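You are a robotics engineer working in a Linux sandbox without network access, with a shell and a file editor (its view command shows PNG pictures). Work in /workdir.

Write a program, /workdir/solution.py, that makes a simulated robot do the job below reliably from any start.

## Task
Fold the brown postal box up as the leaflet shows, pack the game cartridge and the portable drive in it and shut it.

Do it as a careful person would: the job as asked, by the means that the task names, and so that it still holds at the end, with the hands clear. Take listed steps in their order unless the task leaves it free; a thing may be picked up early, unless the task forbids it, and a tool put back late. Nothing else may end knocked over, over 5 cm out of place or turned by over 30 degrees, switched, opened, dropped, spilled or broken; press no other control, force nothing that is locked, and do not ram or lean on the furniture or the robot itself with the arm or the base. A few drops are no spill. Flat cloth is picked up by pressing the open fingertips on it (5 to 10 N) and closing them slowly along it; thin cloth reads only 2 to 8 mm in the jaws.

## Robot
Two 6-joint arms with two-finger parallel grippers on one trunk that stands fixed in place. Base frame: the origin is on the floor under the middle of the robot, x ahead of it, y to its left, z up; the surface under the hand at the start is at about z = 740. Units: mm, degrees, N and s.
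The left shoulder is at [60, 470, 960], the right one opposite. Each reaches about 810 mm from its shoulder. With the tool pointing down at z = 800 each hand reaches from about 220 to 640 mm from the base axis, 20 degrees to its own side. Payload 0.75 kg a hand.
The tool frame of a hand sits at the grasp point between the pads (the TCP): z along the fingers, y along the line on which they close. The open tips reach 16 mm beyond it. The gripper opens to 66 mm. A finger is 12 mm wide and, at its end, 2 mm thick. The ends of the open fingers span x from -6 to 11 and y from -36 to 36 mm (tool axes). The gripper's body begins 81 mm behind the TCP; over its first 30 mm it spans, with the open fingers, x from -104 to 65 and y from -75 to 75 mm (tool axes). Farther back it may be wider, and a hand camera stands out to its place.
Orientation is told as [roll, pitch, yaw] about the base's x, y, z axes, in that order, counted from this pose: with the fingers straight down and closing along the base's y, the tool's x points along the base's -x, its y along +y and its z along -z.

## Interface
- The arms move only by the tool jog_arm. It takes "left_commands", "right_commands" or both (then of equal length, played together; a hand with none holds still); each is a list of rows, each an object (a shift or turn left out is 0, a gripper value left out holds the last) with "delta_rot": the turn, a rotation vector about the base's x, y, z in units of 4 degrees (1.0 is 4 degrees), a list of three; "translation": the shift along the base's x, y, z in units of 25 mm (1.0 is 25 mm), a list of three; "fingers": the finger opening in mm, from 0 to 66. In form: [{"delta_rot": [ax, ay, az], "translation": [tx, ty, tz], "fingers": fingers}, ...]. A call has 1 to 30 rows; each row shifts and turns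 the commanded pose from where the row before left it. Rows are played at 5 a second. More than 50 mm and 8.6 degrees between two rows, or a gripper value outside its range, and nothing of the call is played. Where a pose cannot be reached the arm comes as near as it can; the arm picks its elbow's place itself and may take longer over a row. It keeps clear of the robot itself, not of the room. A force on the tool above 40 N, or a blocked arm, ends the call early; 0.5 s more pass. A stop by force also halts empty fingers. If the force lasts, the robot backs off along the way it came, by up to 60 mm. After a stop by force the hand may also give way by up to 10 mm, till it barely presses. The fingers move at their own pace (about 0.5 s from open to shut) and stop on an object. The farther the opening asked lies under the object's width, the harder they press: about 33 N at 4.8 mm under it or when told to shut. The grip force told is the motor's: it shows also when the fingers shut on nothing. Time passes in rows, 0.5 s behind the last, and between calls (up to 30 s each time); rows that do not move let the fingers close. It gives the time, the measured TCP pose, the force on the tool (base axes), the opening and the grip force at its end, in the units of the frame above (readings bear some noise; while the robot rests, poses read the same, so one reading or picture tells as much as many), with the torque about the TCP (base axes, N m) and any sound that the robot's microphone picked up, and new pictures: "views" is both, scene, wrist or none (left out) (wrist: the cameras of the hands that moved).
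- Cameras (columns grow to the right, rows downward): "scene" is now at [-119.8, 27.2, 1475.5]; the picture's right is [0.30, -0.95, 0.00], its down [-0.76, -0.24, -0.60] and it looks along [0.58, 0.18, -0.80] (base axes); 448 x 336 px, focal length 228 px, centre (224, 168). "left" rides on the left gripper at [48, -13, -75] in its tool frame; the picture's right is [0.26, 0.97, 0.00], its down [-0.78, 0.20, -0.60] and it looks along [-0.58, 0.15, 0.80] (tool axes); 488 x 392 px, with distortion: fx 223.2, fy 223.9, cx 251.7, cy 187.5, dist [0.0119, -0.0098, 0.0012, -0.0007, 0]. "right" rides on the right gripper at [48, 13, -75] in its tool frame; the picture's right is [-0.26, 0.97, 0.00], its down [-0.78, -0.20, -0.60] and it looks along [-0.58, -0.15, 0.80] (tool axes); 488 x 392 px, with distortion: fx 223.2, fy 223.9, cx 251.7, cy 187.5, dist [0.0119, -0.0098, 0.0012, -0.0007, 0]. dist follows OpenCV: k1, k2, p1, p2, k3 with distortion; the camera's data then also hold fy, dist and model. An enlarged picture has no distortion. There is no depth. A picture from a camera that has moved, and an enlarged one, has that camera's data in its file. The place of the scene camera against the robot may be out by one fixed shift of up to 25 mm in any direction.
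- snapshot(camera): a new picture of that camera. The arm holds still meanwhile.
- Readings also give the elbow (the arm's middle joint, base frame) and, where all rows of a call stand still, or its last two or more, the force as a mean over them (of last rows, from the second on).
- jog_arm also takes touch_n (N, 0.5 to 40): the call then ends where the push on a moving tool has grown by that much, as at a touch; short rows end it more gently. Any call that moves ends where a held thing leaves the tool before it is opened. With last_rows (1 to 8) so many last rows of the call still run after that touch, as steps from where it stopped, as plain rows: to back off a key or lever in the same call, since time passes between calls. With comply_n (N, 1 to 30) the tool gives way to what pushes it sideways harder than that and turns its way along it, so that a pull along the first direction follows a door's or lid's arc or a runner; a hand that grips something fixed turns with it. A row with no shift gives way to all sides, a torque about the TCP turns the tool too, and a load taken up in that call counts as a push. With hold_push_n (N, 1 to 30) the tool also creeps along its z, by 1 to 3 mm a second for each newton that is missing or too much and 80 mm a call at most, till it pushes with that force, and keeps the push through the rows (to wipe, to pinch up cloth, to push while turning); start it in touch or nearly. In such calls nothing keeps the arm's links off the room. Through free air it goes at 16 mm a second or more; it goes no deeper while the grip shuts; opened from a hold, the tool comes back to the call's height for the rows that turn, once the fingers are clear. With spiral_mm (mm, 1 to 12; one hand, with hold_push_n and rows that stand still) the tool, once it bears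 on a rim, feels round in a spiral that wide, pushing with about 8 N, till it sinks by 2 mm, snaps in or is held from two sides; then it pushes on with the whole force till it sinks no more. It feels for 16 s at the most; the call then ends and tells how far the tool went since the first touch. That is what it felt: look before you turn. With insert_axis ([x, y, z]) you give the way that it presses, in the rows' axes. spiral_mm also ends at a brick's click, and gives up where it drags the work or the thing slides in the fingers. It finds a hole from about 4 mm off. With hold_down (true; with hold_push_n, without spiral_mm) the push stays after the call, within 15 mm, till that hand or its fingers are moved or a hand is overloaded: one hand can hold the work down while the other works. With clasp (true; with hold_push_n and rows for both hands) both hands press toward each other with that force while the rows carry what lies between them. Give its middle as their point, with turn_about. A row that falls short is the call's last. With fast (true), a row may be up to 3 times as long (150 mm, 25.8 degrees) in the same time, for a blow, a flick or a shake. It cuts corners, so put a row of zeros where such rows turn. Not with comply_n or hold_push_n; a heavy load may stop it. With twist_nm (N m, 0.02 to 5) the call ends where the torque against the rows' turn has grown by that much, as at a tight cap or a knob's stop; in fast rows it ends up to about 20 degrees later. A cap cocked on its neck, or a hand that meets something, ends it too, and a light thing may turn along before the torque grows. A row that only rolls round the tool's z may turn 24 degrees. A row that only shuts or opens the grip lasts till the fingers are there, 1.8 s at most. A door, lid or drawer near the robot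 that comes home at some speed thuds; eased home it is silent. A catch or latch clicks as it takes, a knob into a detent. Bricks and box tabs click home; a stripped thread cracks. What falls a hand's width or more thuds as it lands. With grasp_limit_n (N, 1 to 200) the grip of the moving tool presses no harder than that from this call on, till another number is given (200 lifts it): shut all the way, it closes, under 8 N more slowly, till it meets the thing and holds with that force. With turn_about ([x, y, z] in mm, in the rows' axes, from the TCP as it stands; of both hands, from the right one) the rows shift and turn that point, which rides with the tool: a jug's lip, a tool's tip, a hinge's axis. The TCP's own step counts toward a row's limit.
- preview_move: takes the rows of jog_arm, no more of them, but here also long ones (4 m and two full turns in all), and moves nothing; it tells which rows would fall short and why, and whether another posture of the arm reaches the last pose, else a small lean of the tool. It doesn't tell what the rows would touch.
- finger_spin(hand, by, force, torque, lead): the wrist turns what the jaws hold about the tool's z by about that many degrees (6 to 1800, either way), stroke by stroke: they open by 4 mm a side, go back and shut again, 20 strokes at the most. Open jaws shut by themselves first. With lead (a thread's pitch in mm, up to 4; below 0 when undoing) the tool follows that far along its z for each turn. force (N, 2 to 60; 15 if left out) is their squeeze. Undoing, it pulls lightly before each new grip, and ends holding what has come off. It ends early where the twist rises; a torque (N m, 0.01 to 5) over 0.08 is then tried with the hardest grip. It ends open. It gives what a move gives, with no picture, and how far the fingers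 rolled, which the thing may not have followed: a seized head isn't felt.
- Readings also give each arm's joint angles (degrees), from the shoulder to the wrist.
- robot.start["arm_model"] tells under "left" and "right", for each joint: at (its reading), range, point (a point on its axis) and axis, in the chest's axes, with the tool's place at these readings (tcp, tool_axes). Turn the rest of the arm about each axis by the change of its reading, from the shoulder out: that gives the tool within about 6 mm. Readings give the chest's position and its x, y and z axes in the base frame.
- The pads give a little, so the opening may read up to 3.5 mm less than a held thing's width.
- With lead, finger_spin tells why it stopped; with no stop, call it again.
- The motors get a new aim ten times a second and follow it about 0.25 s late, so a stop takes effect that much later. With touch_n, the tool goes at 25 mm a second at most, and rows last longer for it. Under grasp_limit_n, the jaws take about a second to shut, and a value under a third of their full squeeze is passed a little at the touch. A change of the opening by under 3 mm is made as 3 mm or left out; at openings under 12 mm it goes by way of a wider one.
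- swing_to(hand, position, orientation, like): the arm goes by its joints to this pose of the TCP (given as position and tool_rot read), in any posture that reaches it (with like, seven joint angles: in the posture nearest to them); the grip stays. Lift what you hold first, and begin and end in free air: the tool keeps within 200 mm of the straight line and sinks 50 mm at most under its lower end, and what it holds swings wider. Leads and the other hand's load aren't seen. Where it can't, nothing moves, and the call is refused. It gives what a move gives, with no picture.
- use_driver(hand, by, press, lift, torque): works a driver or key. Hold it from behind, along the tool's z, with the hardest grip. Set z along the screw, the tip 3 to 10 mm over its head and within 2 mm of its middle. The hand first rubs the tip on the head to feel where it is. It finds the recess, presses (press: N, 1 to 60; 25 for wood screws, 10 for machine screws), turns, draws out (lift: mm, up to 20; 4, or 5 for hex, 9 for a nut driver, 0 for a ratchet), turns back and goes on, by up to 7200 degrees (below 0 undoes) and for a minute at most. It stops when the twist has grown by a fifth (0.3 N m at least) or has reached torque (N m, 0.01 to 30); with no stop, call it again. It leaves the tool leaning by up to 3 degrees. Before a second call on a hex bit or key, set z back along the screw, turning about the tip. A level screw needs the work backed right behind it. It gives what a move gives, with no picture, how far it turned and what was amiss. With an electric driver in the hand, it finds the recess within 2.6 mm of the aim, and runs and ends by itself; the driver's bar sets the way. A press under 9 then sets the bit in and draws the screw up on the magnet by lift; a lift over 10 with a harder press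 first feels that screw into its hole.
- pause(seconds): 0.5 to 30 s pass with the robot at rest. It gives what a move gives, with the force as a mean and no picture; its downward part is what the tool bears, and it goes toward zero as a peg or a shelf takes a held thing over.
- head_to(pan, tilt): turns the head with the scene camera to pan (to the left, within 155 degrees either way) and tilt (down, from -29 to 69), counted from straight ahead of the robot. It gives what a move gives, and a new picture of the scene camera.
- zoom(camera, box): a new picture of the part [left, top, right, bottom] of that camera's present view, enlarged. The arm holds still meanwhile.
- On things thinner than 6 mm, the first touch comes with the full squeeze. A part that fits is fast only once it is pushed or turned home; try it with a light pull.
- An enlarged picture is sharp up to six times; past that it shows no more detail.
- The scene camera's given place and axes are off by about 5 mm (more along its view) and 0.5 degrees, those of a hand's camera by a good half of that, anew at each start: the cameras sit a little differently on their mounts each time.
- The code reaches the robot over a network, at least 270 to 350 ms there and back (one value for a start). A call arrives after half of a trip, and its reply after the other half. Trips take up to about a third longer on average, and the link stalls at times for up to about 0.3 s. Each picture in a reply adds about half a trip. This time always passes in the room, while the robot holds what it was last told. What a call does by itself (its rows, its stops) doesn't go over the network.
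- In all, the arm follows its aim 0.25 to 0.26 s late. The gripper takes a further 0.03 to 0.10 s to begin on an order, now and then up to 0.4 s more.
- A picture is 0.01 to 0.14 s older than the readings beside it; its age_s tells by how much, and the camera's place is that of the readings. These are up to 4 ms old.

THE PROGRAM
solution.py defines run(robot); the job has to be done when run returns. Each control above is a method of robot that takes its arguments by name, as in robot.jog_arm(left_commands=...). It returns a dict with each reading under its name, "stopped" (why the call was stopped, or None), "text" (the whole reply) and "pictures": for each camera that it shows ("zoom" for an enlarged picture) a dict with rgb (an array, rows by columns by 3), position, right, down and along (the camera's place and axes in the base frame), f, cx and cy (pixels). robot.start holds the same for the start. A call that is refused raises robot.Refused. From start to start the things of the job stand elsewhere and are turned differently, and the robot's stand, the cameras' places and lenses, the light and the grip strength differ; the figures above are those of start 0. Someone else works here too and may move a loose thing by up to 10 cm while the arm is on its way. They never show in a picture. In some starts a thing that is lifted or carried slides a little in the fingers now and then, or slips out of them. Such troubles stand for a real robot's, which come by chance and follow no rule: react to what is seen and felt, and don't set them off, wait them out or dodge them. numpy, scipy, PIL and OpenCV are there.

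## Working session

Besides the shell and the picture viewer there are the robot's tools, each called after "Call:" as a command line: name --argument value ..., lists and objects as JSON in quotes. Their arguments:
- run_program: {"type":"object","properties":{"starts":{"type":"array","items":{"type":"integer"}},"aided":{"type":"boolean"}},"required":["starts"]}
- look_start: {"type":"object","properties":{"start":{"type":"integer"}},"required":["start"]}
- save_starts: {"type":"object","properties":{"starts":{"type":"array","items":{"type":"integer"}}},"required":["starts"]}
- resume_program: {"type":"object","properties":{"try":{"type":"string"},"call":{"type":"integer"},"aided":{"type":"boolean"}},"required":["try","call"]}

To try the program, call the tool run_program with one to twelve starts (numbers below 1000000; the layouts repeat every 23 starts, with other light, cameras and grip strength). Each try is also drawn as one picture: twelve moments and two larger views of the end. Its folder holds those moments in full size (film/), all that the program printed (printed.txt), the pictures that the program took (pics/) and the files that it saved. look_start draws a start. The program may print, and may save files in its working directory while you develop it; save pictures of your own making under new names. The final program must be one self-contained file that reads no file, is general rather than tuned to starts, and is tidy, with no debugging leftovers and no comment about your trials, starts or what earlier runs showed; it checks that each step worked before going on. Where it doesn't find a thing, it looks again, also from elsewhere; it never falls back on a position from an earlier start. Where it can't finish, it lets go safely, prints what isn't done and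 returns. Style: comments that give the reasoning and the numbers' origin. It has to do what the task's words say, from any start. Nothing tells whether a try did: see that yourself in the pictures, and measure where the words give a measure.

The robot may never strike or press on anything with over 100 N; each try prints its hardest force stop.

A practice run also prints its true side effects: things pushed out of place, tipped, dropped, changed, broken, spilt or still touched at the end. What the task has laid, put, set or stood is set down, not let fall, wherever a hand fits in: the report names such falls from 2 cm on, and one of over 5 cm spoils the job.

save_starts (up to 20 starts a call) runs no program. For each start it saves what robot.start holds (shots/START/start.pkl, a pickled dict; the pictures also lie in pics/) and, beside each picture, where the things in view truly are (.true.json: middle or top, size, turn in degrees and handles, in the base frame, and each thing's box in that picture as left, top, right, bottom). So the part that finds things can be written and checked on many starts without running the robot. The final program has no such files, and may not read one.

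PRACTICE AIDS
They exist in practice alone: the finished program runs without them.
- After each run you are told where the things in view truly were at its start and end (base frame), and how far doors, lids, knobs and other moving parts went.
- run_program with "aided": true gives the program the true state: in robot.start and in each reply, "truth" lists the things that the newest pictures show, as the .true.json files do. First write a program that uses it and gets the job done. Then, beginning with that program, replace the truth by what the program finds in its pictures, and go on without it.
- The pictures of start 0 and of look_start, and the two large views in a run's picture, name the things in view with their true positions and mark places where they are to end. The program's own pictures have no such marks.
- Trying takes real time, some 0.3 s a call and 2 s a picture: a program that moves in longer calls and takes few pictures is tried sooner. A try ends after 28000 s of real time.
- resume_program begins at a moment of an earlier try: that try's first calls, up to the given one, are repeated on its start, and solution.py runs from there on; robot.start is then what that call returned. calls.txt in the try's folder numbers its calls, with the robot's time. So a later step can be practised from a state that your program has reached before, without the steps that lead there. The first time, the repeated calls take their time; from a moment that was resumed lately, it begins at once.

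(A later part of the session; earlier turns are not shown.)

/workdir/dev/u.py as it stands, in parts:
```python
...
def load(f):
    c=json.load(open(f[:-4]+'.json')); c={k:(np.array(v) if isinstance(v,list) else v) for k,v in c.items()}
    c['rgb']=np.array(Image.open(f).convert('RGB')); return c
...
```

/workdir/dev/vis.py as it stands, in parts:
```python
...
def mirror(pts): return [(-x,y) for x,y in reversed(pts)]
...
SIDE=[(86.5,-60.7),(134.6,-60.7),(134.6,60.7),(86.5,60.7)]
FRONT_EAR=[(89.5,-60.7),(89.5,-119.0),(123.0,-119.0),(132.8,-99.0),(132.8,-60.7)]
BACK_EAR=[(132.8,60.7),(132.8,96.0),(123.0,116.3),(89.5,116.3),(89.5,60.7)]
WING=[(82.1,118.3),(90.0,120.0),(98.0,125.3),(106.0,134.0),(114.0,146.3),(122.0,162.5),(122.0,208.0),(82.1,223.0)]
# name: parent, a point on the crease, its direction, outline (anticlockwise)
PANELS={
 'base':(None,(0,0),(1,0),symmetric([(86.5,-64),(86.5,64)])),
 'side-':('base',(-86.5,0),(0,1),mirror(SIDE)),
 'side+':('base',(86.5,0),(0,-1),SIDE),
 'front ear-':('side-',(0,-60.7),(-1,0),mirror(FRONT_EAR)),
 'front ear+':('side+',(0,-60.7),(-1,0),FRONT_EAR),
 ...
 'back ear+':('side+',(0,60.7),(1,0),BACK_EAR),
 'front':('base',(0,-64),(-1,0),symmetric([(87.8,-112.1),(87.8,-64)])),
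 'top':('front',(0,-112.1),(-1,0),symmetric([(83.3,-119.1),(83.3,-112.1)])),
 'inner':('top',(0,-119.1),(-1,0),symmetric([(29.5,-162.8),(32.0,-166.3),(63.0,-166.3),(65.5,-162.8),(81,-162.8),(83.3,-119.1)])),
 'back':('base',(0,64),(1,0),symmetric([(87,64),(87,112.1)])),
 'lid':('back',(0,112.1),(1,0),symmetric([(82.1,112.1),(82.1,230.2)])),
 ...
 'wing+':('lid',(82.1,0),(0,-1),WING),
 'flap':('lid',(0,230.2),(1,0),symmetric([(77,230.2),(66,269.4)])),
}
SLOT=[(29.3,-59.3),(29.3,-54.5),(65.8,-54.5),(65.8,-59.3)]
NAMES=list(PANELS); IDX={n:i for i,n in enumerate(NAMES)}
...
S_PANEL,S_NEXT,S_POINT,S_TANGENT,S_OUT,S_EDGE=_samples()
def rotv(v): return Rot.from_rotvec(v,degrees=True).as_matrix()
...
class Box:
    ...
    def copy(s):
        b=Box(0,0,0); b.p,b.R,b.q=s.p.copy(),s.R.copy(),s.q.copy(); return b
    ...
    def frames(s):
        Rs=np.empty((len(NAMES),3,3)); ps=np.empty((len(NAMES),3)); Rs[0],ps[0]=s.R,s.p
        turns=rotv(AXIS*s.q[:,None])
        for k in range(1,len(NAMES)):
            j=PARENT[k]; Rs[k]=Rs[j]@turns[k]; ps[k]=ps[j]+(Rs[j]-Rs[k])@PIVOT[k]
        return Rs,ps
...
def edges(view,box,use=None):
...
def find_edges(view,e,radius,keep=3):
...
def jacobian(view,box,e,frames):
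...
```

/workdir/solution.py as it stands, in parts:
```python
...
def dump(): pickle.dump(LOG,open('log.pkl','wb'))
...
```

View /workdir/pics/a.png

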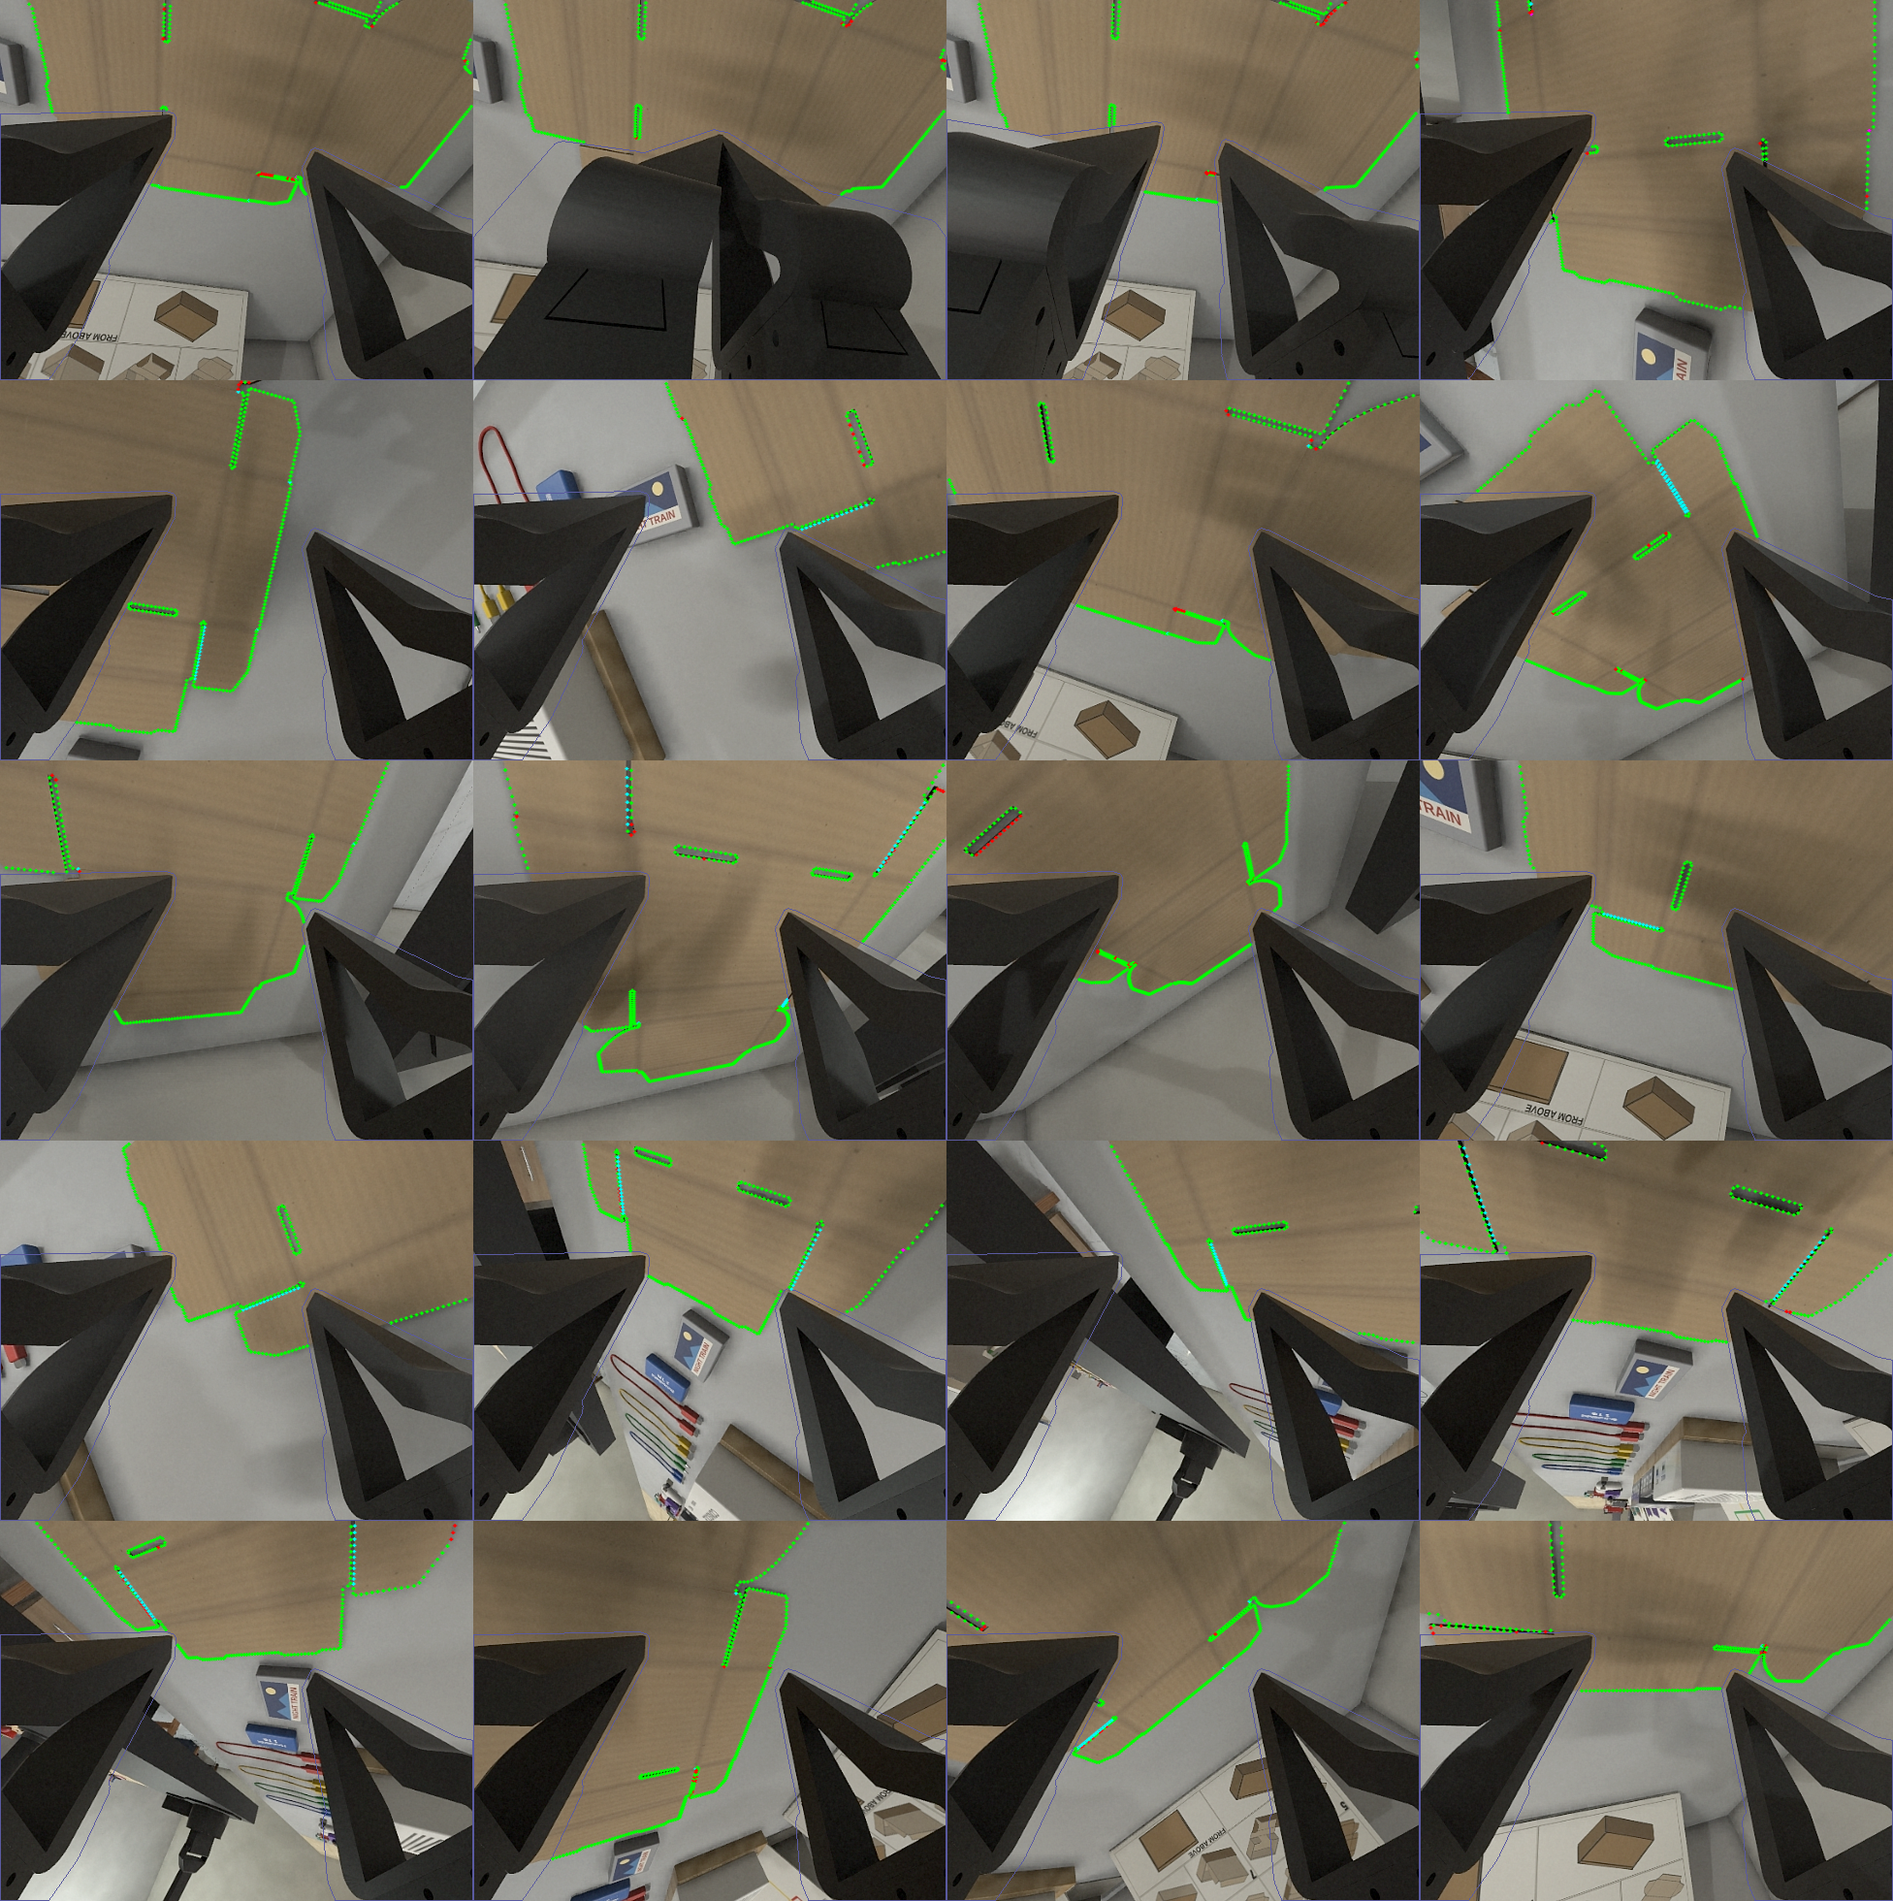

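```bash
cd /workdir; cat > t.py <<'E'
import sys,glob,time,pickle; sys.path.insert(0,'dev')
exec(open('dev/vis.py').read())
np.set_printoptions(suppress=True,precision=1,linewidth=170)
out=pickle.load(open('cal20.pkl','rb'))
polys=[(n,PANELS[n][3]) for n in NAMES]+[('slot',SLOT),('slot',mirror(SLOT))]
E=[(n,np.array(a,float),np.array(b,float)) for n,p in polys for a,b in zip(p,p[1:]+p[:1])]
key={};em=[]
for n,a,b in E:
    A,B=(a,b) if a[0]+b[0]>=0 else (b*[-1,1],a*[-1,1])
    k=(n.strip('+-'),tuple(A),tuple(B)); key.setdefault(k,len(key)); em.append((key[k],a[0]+b[0]<0,abs(a[0]+b[0])<1e-6))
nE=len(key); box=Box(403,299,-0.3); J=[];Y=[]; nv=len(out)
for vi,(r,p,R,sh,sd,v) in enumerate(out):
    e=edges(v,box); wh,val=find_edges(v,e,3,1); ok=(val[:,0]>0.5)&~e['faint']
    P,Jb,Jc=jacobian(v,box,e,box.frames())
    g=(Jb[:,:3]*(S_OUT[e['i']]@box.R.T)).sum(1)
    for j in np.flatnonzero(ok):
        i=e['i'][j]; n,a,b=E[S_EDGE[i]]; k,fl,mid=em[S_EDGE[i]]; t=np.linalg.norm(S_POINT[i,:2]-a)/np.linalg.norm(b-a); t=.5 if mid else 1-t if fl else t
        row=np.zeros(2*nE+6*nv+1); row[2*k]=g[j]*(1-t); row[2*k+1]=g[j]*t; row[2*nE+6*vi:2*nE+6*vi+6]=Jc[j]; row[-1]=1; J.append(row); Y.append(wh[j,0])
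J=np.array(J);Y=np.array(Y); w=np.ones(len(Y)); pr=np.r_[np.full(2*nE,1/1.0),np.full(6*nv,.01),.01]
for k,i in key.items():
    if k[0]=='side' and k[1][0]==k[2][0]==134.6 or k[0]=='flap' and k[1][1]==k[2][1]==269.4 or k[0]=='inner' and k[1][1]==k[2][1]==-166.3: pr[2*i:2*i+2]=60
for it in range(10):
    x=np.linalg.solve(J.T@(J*w[:,None])+np.diag(pr**2),J.T@(w*Y)); r=Y-J@x; w=1/(1+(r/.4)**2)/.3**2
print('bias px',x[-1],np.median(abs(Y)),np.median(abs(r)))
for k,i in key.items():
    cnt=(J[:,2*i]!=0).sum()
    if cnt: print(k[0],np.array(k[1]),np.array(k[2]),cnt,x[2*i:2*i+2])
E
python3 t.py
```

```text
bias px -0.1865976026186572 0.22122569382190704 0.12688667482401833
base [ 86.5 -64. ] [86.5 64. ] 34 [0.3 0.1]
side [134.6  60.7] [86.5 60.7] 16 [2.  1.8]
side [134.6 -60.7] [134.6  60.7] 808 [-0. -0.]
side [ 86.5 -60.7] [134.6 -60.7] 26 [-0.5 -0.6]
front ear [132.8 -99. ] [132.8 -60.7] 245 [-0.2 -0.2]
front ear [ 123. -119.] [132.8 -99. ] 129 [-0.3 -0.1]
front ear [  89.5 -119. ] [ 123. -119.] 220 [0.2 0.2]
front ear [ 89.5 -60.7] [  89.5 -119. ] 199 [-0.2 -0.2]
back ear [ 89.5 116.3] [89.5 60.7] 413 [0.4 0.3]
back ear [123.  116.3] [ 89.5 116.3] 229 [0.8 0.7]
back ear [132.8  96. ] [123.  116.3] 131 [ 0.2 -0.2]
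back ear [132.8  60.7] [132.8  96. ] 211 [-0.3 -0.3]
front [  87.8 -112.1] [ 87.8 -64. ] 163 [-0.1 -0.2]
front [ -87.8 -112.1] [  87.8 -112.1] 24 [-0.6 -0.6]
top [  83.3 -119.1] [  83.3 -112.1] 48 [0.5 0.6]
inner [  29.5 -162.8] [  32.  -166.3] 32 [0.2 0.2]
inner [  32.  -166.3] [  63.  -166.3] 283 [0. 0.]
inner [  63.  -166.3] [  65.5 -162.8] 23 [0.1 0.1]
inner [  65.5 -162.8] [  81.  -162.8] 113 [0.5 0.5]
inner [  81.  -162.8] [  83.3 -119.1] 306 [0.1 0.5]
inner [ -29.5 -162.8] [  29.5 -162.8] 353 [0.6 0.6]
back [87. 64.] [ 87.  112.1] 360 [-0.8 -0.7]
back [ 87.  112.1] [-87.  112.1] 30 [1.4 1.4]
lid [ 82.1 112.1] [ 82.1 230.2] 57 [0.5 0.6]
lid [ 82.1 230.2] [-82.1 230.2] 28 [0.1 0.1]
wing [122. 208.] [ 82.1 223. ] 183 [0.3 0.5]
wing [122.  162.5] [122. 208.] 213 [-0.2 -0.4]
wing [114.  146.3] [122.  162.5] 89 [-0.2 -0.3]
wing [106. 134.] [114.  146.3] 84 [-0.3 -0.3]
wing [ 98.  125.3] [106. 134.] 78 [-0.1 -0.2]
wing [ 90. 120.] [ 98.  125.3] 62 [-0.2 -0. ]
wing [ 82.1 118.3] [ 90. 120.] 61 [0.5 0.1]
flap [ 77.  230.2] [ 66.  269.4] 175 [ 0.2 -0.7]
flap [ 66.  269.4] [-66.  269.4] 380 [0. 0.]
slot [ 29.3 -59.3] [ 29.3 -54.5] 75 [0.1 0.1]
slot [ 29.3 -54.5] [ 65.8 -54.5] 392 [-0.5 -0.5]
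slot [ 65.8 -54.5] [ 65.8 -59.3] 53 [0.2 0.5]
slot [ 65.8 -59.3] [ 29.3 -59.3] 397 [1.4 1.5]
```

```bash
cd /workdir; python3 - <<'E'
import re
s=open('dev/vis.py').read()
s=s.replace("FRONT_EAR=[(89.5,-60.7),(89.5,-119.0),(123.0,-119.0),(132.8,-99.0),(132.8,-60.7)]","FRONT_EAR=[(89.7,-60.7),(89.7,-119.2),(122.6,-119.2),(132.6,-99.0),(132.6,-60.7)]")
s=s.replace("BACK_EAR=[(132.8,60.7),(132.8,96.0),(123.0,116.3),(89.5,116.3),(89.5,60.7)]","BACK_EAR=[(132.5,60.7),(132.5,97.0),(122.5,117.0),(89.1,117.0),(89.1,60.7)]")
s=s.replace("WING=[(82.1,118.3),(90.0,120.0),(98.0,125.3),(106.0,134.0),(114.0,146.3),(122.0,162.5),(122.0,208.0),(82.1,223.0)]","WING=[(82.1,117.8),(90.0,120.0),(97.9,125.4),(105.8,134.2),(113.7,146.4),(121.7,162.6),(121.7,208.4),(82.1,223.5)]")
s=s.replace("(87.8,-112.1),(87.8,-64)","(87.7,-112.1),(87.7,-64)").replace("(83.3,-119.1),(83.3,-112.1)","(83.8,-119.1),(83.8,-112.1)")
s=s.replace("[(29.5,-162.8),(32.0,-166.3),(63.0,-166.3),(65.5,-162.8),(81,-162.8),(83.3,-119.1)]","[(29.7,-163.4),(31.8,-166.3),(63.1,-166.3),(65.2,-163.4),(81.1,-163.4),(83.8,-119.1)]")
s=s.replace("(87,64),(87,112.1)","(86.3,64),(86.3,112.1)").replace("(77,230.2),(66,269.4)","(77.2,230.2),(65.3,269.4)")
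s=s.replace("SLOT=[(29.3,-59.3),(29.3,-54.5),(65.8,-54.5),(65.8,-59.3)]","SLOT=[(29.4,-57.9),(29.4,-54.0),(65.4,-54.0),(65.4,-57.9)]")
open('dev/vis.py','w').write(s)
E
cat > dev/kin.py <<'E'
DOWN=np.diag([-1.,1.,-1.])
def from_rpy(rpy): return Rot.from_euler('xyz',rpy,degrees=True).as_matrix()@DOWN
def turn_between(A,B): return Rot.from_matrix(B@A.T).as_rotvec(degrees=True)
SHOULDER={'left':np.array([60,470,960.]),'right':np.array([60,-470,960.])}
FLANGE=np.array([[0,0,1],[0,1,0],[-1,0,0.]])
UPPER=np.hypot(60,300); FORE=300.; HAND=199.7
def _rx(a): c,s=np.cos(np.radians(a)),np.sin(np.radians(a)); return np.array([[1,0,0],[0,c,-s],[0,s,c]])
def _ry(a): c,s=np.cos(np.radians(a)),np.sin(np.radians(a)); return np.array([[c,0,s],[0,1,0],[-s,0,c]])
def _rz(a): c,s=np.cos(np.radians(a)),np.sin(np.radians(a)); return np.array([[c,-s,0],[s,c,0],[0,0,1]])
def joints_of(reply,hand):
    q=np.delete(np.array(reply[hand+'_joint angles'],float),2)
    if hand=='left': q[[0,3,5]]*=-1
    return q
def forward(hand,q):
    p=SHOULDER[hand].copy(); R=_rz(q[0]); A=[R[:,2]]; P=[p]
    for turn,ax,a,d in ((_ry,1,q[1],[60,0,300]),(_ry,1,q[2]-90,[200,0,0]),(_rx,0,q[3],[100,0,0]),(_ry,1,q[4],[104.7,0,0]),(_rx,0,q[5],[95,0,0])):
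        A.append(R[:,ax]); P.append(p); R=R@turn(a); p=p+R@d
    return p,R@FLANGE,np.array(A),np.array(P)
def arm_jacobian(hand,q):
    p,_,A,P=forward(hand,q); return np.r_[np.cross(A,p-P).T*np.pi/180,A.T]
def inverse(hand,p,R,near):
    w=p-HAND*R[:,2]-SHOULDER[hand]; r=np.hypot(w[0],w[1]); L=min(np.hypot(r,w[2]),UPPER+FORE-0.01)
    q0=np.degrees(np.arctan2(w[1],w[0]))
    lift=np.arctan2(w[2],r)+np.arccos((UPPER**2+L*L-FORE**2)/(2*UPPER*L))
    q1=np.degrees(np.arctan2(300,60)-lift)
    bend=np.degrees(np.arccos((L*L-UPPER**2-FORE**2)/(2*UPPER*FORE)))
    q2=bend+90-np.degrees(np.arctan2(300,60))
    M=(_rz(q0)@_ry(q1+q2-90)).T@R@FLANGE.T
    q4=np.degrees(np.arccos(np.clip(M[0,0],-1,1))); q3=np.degrees(np.arctan2(M[1,0],-M[2,0])); q5=np.degrees(np.arctan2(M[0,1],M[0,2]))
    options=[np.array([q0,q1,q2,q3,q4,q5]),np.array([q0,q1,q2,q3+180,-q4,q5+180])]
    options=[near+(q-near+180)%360-180 for q in options]
    return min(options,key=lambda q:abs(q-near).sum())
E
cat > t.py <<'E'
import sys,glob,time,pickle
exec(open('dev/vis.py').read()); exec(open('dev/kin.py').read())
np.set_printoptions(suppress=True,precision=1,linewidth=170)
L=pickle.load(open('runs/007_start20/log.pkl','rb')); s=pickle.load(open('shots/20/start.pkl','rb'))
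for h in ('left','right'):
    q=joints_of(s,h); p,R,_,_=forward(h,q); print(p-s[h+'_position'],turn_between(R,from_rpy(s[h+'_tool_rot'])),inverse(h,p,R,q)-q)
L5=pickle.load(open('runs/005_start20/log.pkl','rb'))[5][2]; q=joints_of(L5,'right'); p,R,_,_=forward('right',q); print(p-L5['right_position'],turn_between(R,from_rpy(L5['right_tool_rot'])))
p=np.array(s['left_position']); R=from_rpy(s['left_tool_rot']); qc=joints_of(s,'left')
for n,k,r,_ in L[:48]:
    if 'left_commands' not in k: continue
    for row in k['left_commands']:
        q0=qc; p=p+25*np.array(row['translation']); R=rotv(4*np.array(row['delta_rot']))@R; qc=inverse('left',p,R,qc)
    q=joints_of(r,'left'); print(qc-q0,q-qc,np.array(r['left_position'])-p)
E
python3 t.py
```

```text
[0.4 0.1 0.5] [-0.   0.   0.1] [-0.  0.  0. -0. -0. -0.]
[-0.   0.5  0.3] [-0.   0.  -0.1] [ 0.  0. -0.  0. -0.  0.]
[ 0.4  0.4 -0.6] [ 0.  -0.  -0.1]
[-2.2  3.6 -1.2  0.  -2.6 -2.2] [ 0.5 -0.6  0.8 -0.   0.   0.7] [-3.   4.8  0.1]
[0. 0. 0. 0. 0. 0.] [ 0.5 -0.4  0.7  0.1  0.   0.5] [-2.4  4.6 -0.4]
[0. 0. 0. 0. 0. 0.] [ 0.5 -0.4  0.7  0.1  0.   0.5] [-2.3  4.5 -0.3]
[0. 0. 0. 0. 0. 0.] [ 0.5 -0.4  0.7  0.1 -0.1  0.5] [-1.9  4.3 -0.2]
[0. 0. 0. 0. 0. 0.] [ 0.5 -0.4  0.6  0.1 -0.1  0.5] [-1.5  4.3 -0.1]
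[0. 0. 0. 0. 0. 0.] [ 0.4 -0.3  0.6  0.4  0.1  0.1] [-1.8  4.7 -0.6]
[-1.   2.6 -3.4  1.8  1.6  6.2] [ 0.6  0.3 -0.1 -1.   0.7  0.1] [-2.2  2.5 -1.1]
[0. 0. 0. 0. 0. 0.] [ 0.5  0.3 -0.2 -0.9  0.7  0.2] [-1.9  2.5 -1.1]
[ 1.5 -2.9  3.8  2.9 -4.4 -5.4] [ 0.3  1.7 -0.8 -1.4  0.5  1.8] [ -2.9   0.6 -11.6]
[0. 0. 0. 0. 0. 0.] [ 0.3  1.6 -0.7 -1.4  0.4  1.8] [ -2.9   0.7 -11.8]
[ 0.2  1.1 -1.3 -4.9 -0.7 -5.1] [-0.1  0.   1.   0.2 -0.2  0.4] [-3.   1.6 -4.4]
[0. 0. 0. 0. 0. 0.] [-0.1  0.   0.9  0.1 -0.2  0.3] [-2.8  1.1 -3.7]
[ 2.5 -3.9  6.6  0.2 -5.7 -1.3] [-0.   0.2 -0.4 -0.2  0.8  0.4] [-0.7 -1.   0.2]
[0. 0. 0. 0. 0. 0.] [-0.   0.2 -0.2 -0.2  0.7  0.4] [-1.5 -0.6  0.2]
[-2.2  3.3 -5.6 -1.1  4.6 -7.6] [-0.3 -0.3  0.3  1.3  0.5 -0.8] [-1.7  4.5  0.4]
[0. 0. 0. 0. 0. 0.] [-0.3 -0.2  0.2  1.3  0.6 -0.9] [-1.7  4.3  0.6]
[ 4.8  0.1 -0.6 -0.3  0.8 -0.7] [-0.7  0.8 -0.   1.1  0.2 -0.7] [-3.6 -0.5 -5.3]
[0. 0. 0. 0. 0. 0.] [-0.7  0.8 -0.   1.1  0.3 -0.7] [-3.8 -0.6 -5.1]
[-2.6  4.6 -6.9  0.6  2.7 -3.4] [-0.4  0.1  0.3  0.9  0.8 -0.3] [-5.4  1.8 -2. ]
[0. 0. 0. 0. 0. 0.] [-0.4  0.3  0.   0.9  0.8 -0.4] [-4.6  1.6 -1.5]
[-1.9 -1.5  2.1  2.7  1.   3.5] [-0.1  1.2 -0.4  0.3  0.2 -0.4] [-0.2  0.7 -6. ]
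[0. 0. 0. 0. 0. 0.] [-0.1  1.1 -0.4  0.5  0.3 -0.2] [-0.3  1.3 -5.6]
[ 1.5  0.1  0.8 -5.7 -3.4 10.8] [-0.3  0.9 -0.   0.7 -0.1 -1. ] [-2.3  0.3 -6.7]
[0. 0. 0. 0. 0. 0.] [-0.3  0.8  0.1  0.7 -0.3 -1. ] [-2.6  0.5 -7.1]
[ -0.1   9.6 -17.8  -0.7  12.6   1.8] [ 0.  -0.5  1.9 -0.5 -1.1 -0.5] [-2.8 -1.3 -2.9]
[0. 0. 0. 0. 0. 0.] [ 0.   0.3  0.4 -0.6 -0.1 -0.5] [-2.3 -1.1 -3.4]
[ 0.1 -1.3  2.2 -0.5 -1.3  7. ] [-0.   2.6 -1.5 -0.7  1.5 -0.7] [ -3.9  -0.5 -13.1]
[0. 0. 0. 0. 0. 0.] [-0.   2.4 -1.1 -0.7  1.2 -0.5] [ -4.2  -0.3 -13.5]
[ 0.5 -3.7  7.3 -1.2 -2.9  8.7] [ 0.   2.2 -1.8  0.   2.  -0.4] [-0.3 -0.7 -5.2]
[0. 0. 0. 0. 0. 0.] [ 0.   2.  -1.5 -0.1  1.8 -0.2] [-1.6 -0.4 -5.3]
[ -2.4   0.8  -0.1   5.3  -4.7 -10.7] [ 0.7  0.1 -0.3 -1.8  1.1  2.2] [-0.6  1.6  0.8]
[0. 0. 0. 0. 0. 0.] [ 0.7  0.1 -0.3 -1.6  1.   2.1] [-0.1  1.9  0.6]
[ 1.   3.3 -7.1 -0.4  7.8  4.4] [ 0.   1.  -0.7 -0.3  1.5 -0.6] [-3.5  0.  -3.3]
[0. 0. 0. 0. 0. 0.] [ 0.   1.2 -1.2 -0.3  2.  -0.6] [-3.2 -0.3 -2.8]
[  1.   -0.8   4.7  26.7  -5.9 -28.5] [ 0.1  0.8 -1.2 -9.5  1.4  9.4] [-2.1 -3.  -4.6]
[0. 0. 0. 0. 0. 0.] [ 0.1  0.8 -1.1 -8.8  1.3  9.2] [-1.9 -2.7 -4.5]
[-2.3  0.9 -2.8 -2.4  5.1 -5.4] [ 0.5 -0.4  0.4 -1.  -0.4  2.1] [-1.5  1.9  0.3]
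[0. 0. 0. 0. 0. 0.] [ 0.5 -0.4  0.3 -1.  -0.3  1.9] [-1.5  1.8  0.3]
[ 0.9  2.6 -4.2 -2.5  2.3 -3.6] [-0.3 -0.2  0.8  0.2 -0.4  0.7] [-3.9 -0.8 -1.4]
[0. 0. 0. 0. 0. 0.] [-0.3 -0.1  0.6  0.1 -0.3  0.6] [-3.6 -0.9 -1.7]
[ 2.4 -0.9  2.5 -7.1 -1.2  3.2] [-0.8  1.3 -0.7  1.6 -0.1 -2. ] [-0.6 -2.7 -7.3]
[0. 0. 0. 0. 0. 0.] [-0.8  1.1 -0.4  1.1 -0.4 -1.9] [-0.7 -3.1 -6.4]
[ 1.2  4.2 -5.6 -0.   5.3 -4.9] [-0.8 -0.2  0.8  0.7 -0.6 -0.6] [-4.5 -4.  -2.4]
[0. 0. 0. 0. 0. 0.] [-0.8 -0.1  0.7  0.8 -0.5 -0.7] [-4.2 -3.9 -2.5]
[-2.7  2.9 -7.4  0.2  3.3 -4.7] [-0.4  0.9 -0.9  0.8  0.9 -0.7] [-2.5 -0.6 -3.6]
[0. 0. 0. 0. 0. 0.] [-0.4  1.1 -1.4  0.8  1.2 -0.8] [-1.8 -0.8 -3.6]
[-2.8 -1.4  3.9  4.7 -1.2  0.8] [-0.2  2.5 -2.  -0.   1.1 -0.1] [ -0.1  -1.9 -10.8]
```

```bash
cd /workdir; cat > dev/e3.py <<'E'
import pickle,time
def run(robot):
    last=robot.start; H=('left','right'); log=[]
    cmd={h:(np.array(last[h+'_position']),from_rpy(last[h+'_tool_rot'])) for h in H}; qc={h:joints_of(last,h) for h in H}
    def send(paths,tag):
        rows={h:[] for h in H}
        for h in H:
            for q in paths[h]:
                p,R,_,_=forward(h,q); rows[h].append({'translation':((p-cmd[h][0])/25).tolist(),'delta_rot':(turn_between(cmd[h][1],R)/4).tolist()}); cmd[h]=(p,R); qc[h]=q
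        r=robot.jog_arm(left_commands=rows['left'],right_commands=rows['right'])
        log.append((tag,{h:np.array(paths[h]) for h in H},{k:v for k,v in r.items() if k!='pictures'}))
        if r['stopped']: print(r['stopped'])
    t0=time.time()
    for k,(pl,pr) in enumerate(((([400,330,900],[0,0,0]),([400,-330,1000],[0,0,0])),(([500,150,900],[-20,-10,0]),([400,-60,1150],[45,-20,0])))):
        if k==1: pr=([560,-330,1100],[20,-40,0])
        goal={'left':inverse('left',np.array(pl[0]),from_rpy(pl[1]),qc['left']),'right':inverse('right',np.array(pr[0]),from_rpy(pr[1]),qc['right'])}
        send({h:list(np.linspace(qc[h],goal[h],26)[1:]) for h in H},'go')
        s=np.array([1,1,-1,1,1,1.])
        for d,n,rows in ((.4,12,1),(-.4,16,1),(0,3,1),(.4,12,1),(0,2,1),(-3,2,1),(3,2,1),(-4,2,5),(4,2,5),(-6,1,20),(6,1,20),(0,1,20)):
            for i in range(n): send({h:[qc[h]+s*d*(j+1)/rows for j in range(rows)] for h in H},(k,d,rows))
    print(time.time()-t0)
    pickle.dump(log,open('log.pkl','wb'))
E
cat dev/vis.py dev/kin.py dev/e3.py > solution.py
```

```text
(no output)
```

Call:
run_program --starts '[4,6]'

```text
start 4: the program ran to its end; ended at 157 s after 114 calls; force stops 0; side effects: none; picture: runs/008_start4/film.png
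truly, at the start (base frame, mm): brown postal box middle [434.0, 273.0, 741.0], turned -91.0 degrees; game cartridge middle [367.0, 1.0, 748.0], turned -152.0 degrees; brown postal box inside top [436.0, 273.0, 743.0], turned -91.0 degrees; portable drive middle [508.0, 20.0, 748.0], turned 12.0 degrees; left lock ring middle [439.0, -820.0, 774.0], turned -90.0 degrees; new stick module middle [440.0, -820.0, 775.0], turned -89.0 degrees; gamepad faceplate middle [445.0, -840.0, 776.0], turned -90.0 degrees; brown postal box front wall middle [346.0, 275.0, 741.0], turned to -0.0 degrees (shut 90.0, open 0.0); brown postal box wall top middle [318.0, 275.0, 741.0], turned to -0.0 degrees (shut 90.0, open 0.0); brown postal box inner wall middle [291.0, 275.0, 741.0], turned to 0.0 degrees (shut 90.0, open 0.0); modular gamepad shell middle [429.0, -840.0, 761.0], turned -90.0 degrees; brown postal box left front ear middle [345.0, 385.0, 741.0], turned to -0.0 degrees (shut 90.0, open 0.0); right lock ring middle [439.0, -860.0, 774.0], turned -90.0 degrees; right stick module middle [439.0, -860.0, 775.0], turned -91.0 degrees; brown postal box left side middle [435.0, 384.0, 741.0], turned to -0.0 degrees (shut 90.0, open 0.0); brown postal box right front ear middle [342.0, 164.0, 741.0], turned to -0.0 degrees (shut 90.0, open 0.0)
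truly, at the end (base frame, mm): brown postal box middle [434.0, 273.0, 741.0], turned -91.0 degrees; game cartridge middle [367.0, 1.0, 748.0], turned -152.0 degrees; brown postal box inside top [436.0, 273.0, 743.0], turned -91.0 degrees; portable drive middle [508.0, 20.0, 748.0], turned 12.0 degrees; brown postal box right back ear middle [520.0, 162.0, 741.0], turned to 0.0 degrees (shut 90.0, open 0.0); brown postal box right side middle [432.0, 163.0, 741.0], turned to -0.0 degrees (shut 90.0, open 0.0); brown postal box right lid wing middle [606.0, 171.0, 741.0], turned to 0.0 degrees (shut 90.0, open 0.0); brown postal box back wall middle [522.0, 272.0, 741.0], turned to -0.0 degrees (shut 90.0, open 0.0); brown postal box lid middle [605.0, 271.0, 741.0], turned to -0.0 degrees (shut 90.0, open 0.0); brown postal box right front ear middle [342.0, 164.0, 741.0], turned to -0.0 degrees (shut 90.0, open 0.0); brown postal box lid flap middle [684.0, 270.0, 741.0], turned to 0.0 degrees (shut 90.0, open 0.0); brown postal box front wall middle [346.0, 275.0, 741.0], turned to -0.0 degrees (shut 90.0, open 0.0); brown postal box left back ear middle [523.0, 383.0, 741.0], turned to 0.0 degrees (shut 90.0, open 0.0); brown postal box left lid wing middle [609.0, 371.0, 741.0], turned to 0.0 degrees (shut 90.0, open 0.0); brown postal box wall top middle [318.0, 275.0, 741.0], turned to -0.0 degrees (shut 90.0, open 0.0); brown postal box left side middle [435.0, 384.0, 741.0], turned to -0.0 degrees (shut 90.0, open 0.0)
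truly, parts that move: brown postal box front wall turns from 90 (shut) to 0 (open) degrees: -0 at the start, -0 to -0 on the way, -0 at the end; brown postal box wall top turns from 90 (shut) to 0 (open) degrees: -0 at the start, -0 to -0 on the way, -0 at the end; brown postal box inner wall turns from 90 (shut) to 0 (open) degrees: 0 at the start, 0 to 0 on the way, 0 at the end; brown postal box left front ear turns from 90 (shut) to 0 (open) degrees: -0 at the start, -0 to -0 on the way, -0 at the end; brown postal box left side turns from 90 (shut) to 0 (open) degrees: -0 at the start, -0 to -0 on the way, -0 at the end; brown postal box right front ear turns from 90 (shut) to 0 (open) degrees: -0 at the start, -0 to -0 on the way, -0 at the end; brown postal box back wall turns from 90 (shut) to 0 (open) degrees: -0 at the start, -0 to -0 on the way, -0 at the end; brown postal box left back ear turns from 90 (shut) to 0 (open) degrees: 0 at the start, 0 to 0 on the way, 0 at the end
243.2425618171692

start 6: the program ran to its end; ended at 159 s after 114 calls; force stops 0; side effects: none; picture: runs/008_start6/film.png
truly, at the start (base frame, mm): brown postal box middle [483.0, 377.0, 741.0], turned -54.0 degrees; game cartridge middle [324.0, -25.0, 748.0], turned 44.0 degrees; brown postal box inside top [485.0, 378.0, 743.0], turned -54.0 degrees; portable drive middle [462.0, 58.0, 748.0], turned -158.0 degrees; left lock ring middle [439.0, -820.0, 774.0], turned -90.0 degrees; new stick module middle [439.0, -820.0, 775.0], turned -89.0 degrees; gamepad faceplate middle [445.0, -840.0, 776.0], turned -90.0 degrees; modular gamepad shell middle [428.0, -840.0, 761.0], turned -90.0 degrees; network plug middle [434.0, -291.0, 746.0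], turned -90.0 degrees; brown postal box left front ear middle [346.0, 414.0, 741.0], turned to -0.0 degrees (shut 90.0, open 0.0); right lock ring middle [439.0, -860.0, 774.0], turned -90.0 degrees; brown postal box left side middle [419.0, 466.0, 741.0], turned to -0.0 degrees (shut 90.0, open 0.0); right stick module middle [439.0, -860.0, 775.0], turned -91.0 degrees; brown postal box front wall middle [412.0, 325.0, 741.0], turned to -0.0 degrees (shut 90.0, open 0.0); brown postal box left back ear middle [490.0, 518.0, 741.0], turned to 0.0 degrees (shut 90.0, open 0.0); brown postal box wall top middle [389.0, 309.0, 741.0], turned to -0.0 degrees (shut 90.0, open 0.0)
truly, at the end (base frame, mm): brown postal box middle [483.0, 377.0, 741.0], turned -54.0 degrees; game cartridge middle [324.0, -25.0, 748.0], turned 44.0 degrees; brown postal box inside top [485.0, 378.0, 743.0], turned -54.0 degrees; portable drive middle [462.0, 58.0, 748.0], turned -158.0 degrees; brown postal box right front ear middle [475.0, 234.0, 741.0], turned to -0.0 degrees (shut 90.0, open 0.0); brown postal box right side middle [548.0, 287.0, 741.0], turned to -0.0 degrees (shut 90.0, open 0.0); brown postal box front wall middle [412.0, 325.0, 741.0], turned to -0.0 degrees (shut 90.0, open 0.0); brown postal box wall top middle [389.0, 309.0, 741.0], turned to -0.0 degrees (shut 90.0, open 0.0); brown postal box inner wall middle [368.0, 293.0, 741.0], turned to 0.0 degrees (shut 90.0, open 0.0); brown postal box right back ear middle [619.0, 338.0, 741.0], turned to 0.0 degrees (shut 90.0, open 0.0); leaflet middle [796.0, 201.0, 873.0], turned -103.0 degrees; brown postal box back wall middle [555.0, 428.0, 741.0], turned to -0.0 degrees (shut 90.0, open 0.0); brown postal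 box right lid wing middle [683.0, 397.0, 741.0], turned to 0.0 degrees (shut 90.0, open 0.0); brown postal box left front ear middle [346.0, 414.0, 741.0], turned to -0.0 degrees (shut 90.0, open 0.0); video plug middle [430.0, -102.0, 745.0], turned -90.0 degrees; brown postal box left side middle [419.0, 466.0, 741.0], turned to -0.0 degrees (shut 90.0, open 0.0)
truly, parts that move: brown postal box left front ear turns from 90 (shut) to 0 (open) degrees: -0 at the start, -0 to -0 on the way, -0 at the end; brown postal box left side turns from 90 (shut) to 0 (open) degrees: -0 at the start, -0 to -0 on the way, -0 at the end; brown postal box front wall turns from 90 (shut) to 0 (open) degrees: -0 at the start, -0 to -0 on the way, -0 at the end; brown postal box left back ear turns from 90 (shut) to 0 (open) degrees: 0 at the start, 0 to 0 on the way, 0 at the end; brown postal box wall top turns from 90 (shut) to 0 (open) degrees: -0 at the start, -0 to -0 on the way, -0 at the end; brown postal box inner wall turns from 90 (shut) to 0 (open) degrees: 0 at the start, 0 to 0 on the way, 0 at the end; brown postal box right front ear turns from 90 (shut) to 0 (open) degrees: -0 at the start, -0 to -0 on the way, -0 at the end; brown postal box right side turns from 90 (shut) to 0 (open) degrees: -0 at the start, -0 to -0 on the way, -0 at the end
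245.0014955997467
```

```bash
cd /workdir; ls runs; python3 -c "import matplotlib; print(matplotlib.__version__)"
```

```text
002_start1
004_start0
005_start20
006_start20
007_start20
008_start4
008_start6Traceback (most recent call last):
  File "<string>", line 1, in <module>
    import matplotlib; print(matplotlib.__version__)
    ^^^^^^^^^^^^^^^^^
ModuleNotFoundError: No module named 'matplotlib'
```

```bash
cd /workdir; cat > t.py <<'E'
import sys,glob,time,pickle
exec(open('dev/vis.py').read()); exec(open('dev/kin.py').read())
np.set_printoptions(suppress=True,precision=1,linewidth=200)
im=np.full((4*330,1800,3),255,np.uint8); cols=[(255,0,0),(0,160,0),(0,0,255),(200,160,0),(200,0,200),(0,180,180)]
for a,(st,h) in enumerate([(s,h) for s in(4,6) for h in('left','right')]):
    L=pickle.load(open(f'runs/008_start{st}/log.pkl','rb'))
    E=np.array([joints_of(r,h)-p[h][-1] for t,p,r in L])*[1,1,-1,1,1,1]; y0=a*330+185
    for g in range(-2,4): cv2.line(im,(0,y0-g*55),(1800,y0-g*55),(200,200,200) if g else (0,0,0)); cv2.putText(im,str(g),(0,y0-g*55),0,.4,(0,0,0))
    for j in range(6): cv2.polylines(im,[np.c_[20+np.arange(len(E))*15.5,y0-E[:,j]*55].astype(np.int32)],False,cols[j],2 if j<3 else 1,cv2.LINE_AA)
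    for i,(t,p,r) in enumerate(L):
        if i==0 or t!=L[i-1][0]: cv2.putText(im,str(t[1]) if t!='go' else t,(int(12+i*15.5),a*330+325),0,.35,(0,0,0)); cv2.line(im,(int(20+i*15.5),a*330+300),(int(20+i*15.5),a*330+312),(0,0,0))
    print(st,h,L[0][1][h][-1],L[57][1][h][-1])
cv2.imwrite('pics/a.png',im[...,::-1])
L=pickle.load(open(f'runs/008_start4/log.pkl','rb')); print(np.diff([r['time'] for _,_,r in L])[:58])
for t,p,r in L[8:24]:
    q=joints_of(r,'left'); J=arm_jacobian('left',q); tau=(J[:3].T*180/np.pi/1000)@r['left_ft_force']+J[3:].T@r['left_ft_torque']; print(q,q-p['left'][-1],tau.round(2).tolist())
E
python3 t.py
```

```text
4 left [-22.4   9.  110.4   0.   60.6 -22.4] [-31.7  29.2  81.8 -15.3  51.  -22.1]
4 right [22.4  2.5 98.5  0.  79.  22.4] [10.7  5.1 86.8 17.8 47.1 -3.9]
6 left [-22.4   9.  110.4   0.   60.6 -22.4] [-31.7  29.2  81.8 -15.3  51.  -22.1]
6 right [22.4  2.5 98.5  0.  79.  22.4] [10.7  5.1 86.8 17.8 47.1 -3.9]
[1.  1.  1.1 1.  1.  1.  1.  1.  1.1 1.  1.  1.  1.  1.1 1.  1.  1.  1.  1.1 1.1 1.  1.  1.  1.1 1.  1.  1.  1.2 1.  1.  1.  1.  1.1 1.  1.  1.  1.1 1.2 1.  1.  1.  1.1 1.  1.  1.  1.  1.  1.1 1.
 1.8 1.8 1.8 1.9 4.8 4.8 4.9 5.9 1. ]
[-19.4  11.7 107.9   2.7  63.6 -18.7] [-0.2 -0.5  0.7 -0.5 -0.2  0.5] [-0.02, 0.64, 3.54, -0.27, 1.95, -0.11]
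[-19.   11.9 107.7   3.   63.9 -18.4] [-0.2 -0.7  0.9 -0.6 -0.3  0.4] [-0.17, 0.7, 3.42, -0.38, 1.83, -0.14]
[-18.6  12.2 107.3   3.6  64.5 -18.2] [-0.2 -0.8  0.9 -0.4 -0.1  0.2] [-0.1, 1.03, 3.68, -0.37, 1.86, -0.14]
[-18.1  12.8 106.7   3.9  65.1 -17.7] [-0.1 -0.6  0.7 -0.5  0.1  0.3] [-0.15, 1.05, 3.81, -0.38, 1.92, -0.13]
[-17.7  13.2 106.3   4.2  65.4 -17.3] [-0.1 -0.6  0.7 -0.6 -0.   0.3] [-0.03, 0.62, 3.3, -0.34, 1.82, -0.13]
[-17.7  13.3 106.2   4.3  65.3 -17.3] [ 0.3 -0.1  0.2 -0.1  0.3  0.7] [0.21, -0.01, -0.83, 0.29, -0.5, 0.13]
[-17.8  13.3 106.3   3.8  64.8 -17.3] [ 0.6  0.3 -0.1 -0.2  0.2  1.1] [0.01, -0.13, -2.33, 0.2, -1.4, 0.11]
[-18.2  13.3 106.6   3.4  64.3 -18. ] [ 0.6  0.7 -0.2 -0.2  0.1  0.8] [0.11, -0.12, -3.04, 0.28, -1.87, 0.1]
[-18.7  12.8 107.1   3.   63.8 -18.4] [ 0.5  0.6 -0.1 -0.2 -0.   0.8] [0.36, 0.18, -2.96, 0.44, -1.93, 0.14]
[-19.1  12.4 107.3   2.6  63.7 -18.7] [ 0.5  0.6 -0.3 -0.2  0.3  0.9] [0.52, -0.2, -3.42, 0.5, -2.1, 0.13]
[-19.6  11.8 107.9   2.3  63.1 -19.6] [ 0.4  0.4 -0.1 -0.1  0.1  0.4] [0.31, 0.2, -3.21, 0.38, -2.22, 0.16]
[-19.9  11.6 108.2   1.9  63.  -19.8] [ 0.5  0.6 -0.2 -0.1  0.4  0.6] [0.12, 0.08, -3.21, 0.28, -2.08, 0.13]
[-20.5  11.1 108.7   1.5  62.3 -20.3] [ 0.3  0.5 -0.1 -0.1  0.1  0.5] [0.3, -0.04, -3.39, 0.3, -2.13, 0.09]
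[-20.8  10.7 109.1   0.9  62.1 -20.5] [ 0.4  0.5 -0.1 -0.3  0.3  0.7] [0.14, 0.16, -3.19, 0.29, -2.07, 0.15]
[-21.1  10.2 109.8   0.8  61.3 -20.7] [ 0.5  0.4  0.2 -0.  -0.1  0.9] [0.17, 0.06, -3.22, 0.3, -2.07, 0.12]
[-21.6   9.9 110.1   0.4  61.1 -21.6] [ 0.4  0.5  0.1 -0.   0.1  0.4] [0.12, 0.13, -3.17, 0.28, -2.07, 0.13]
```

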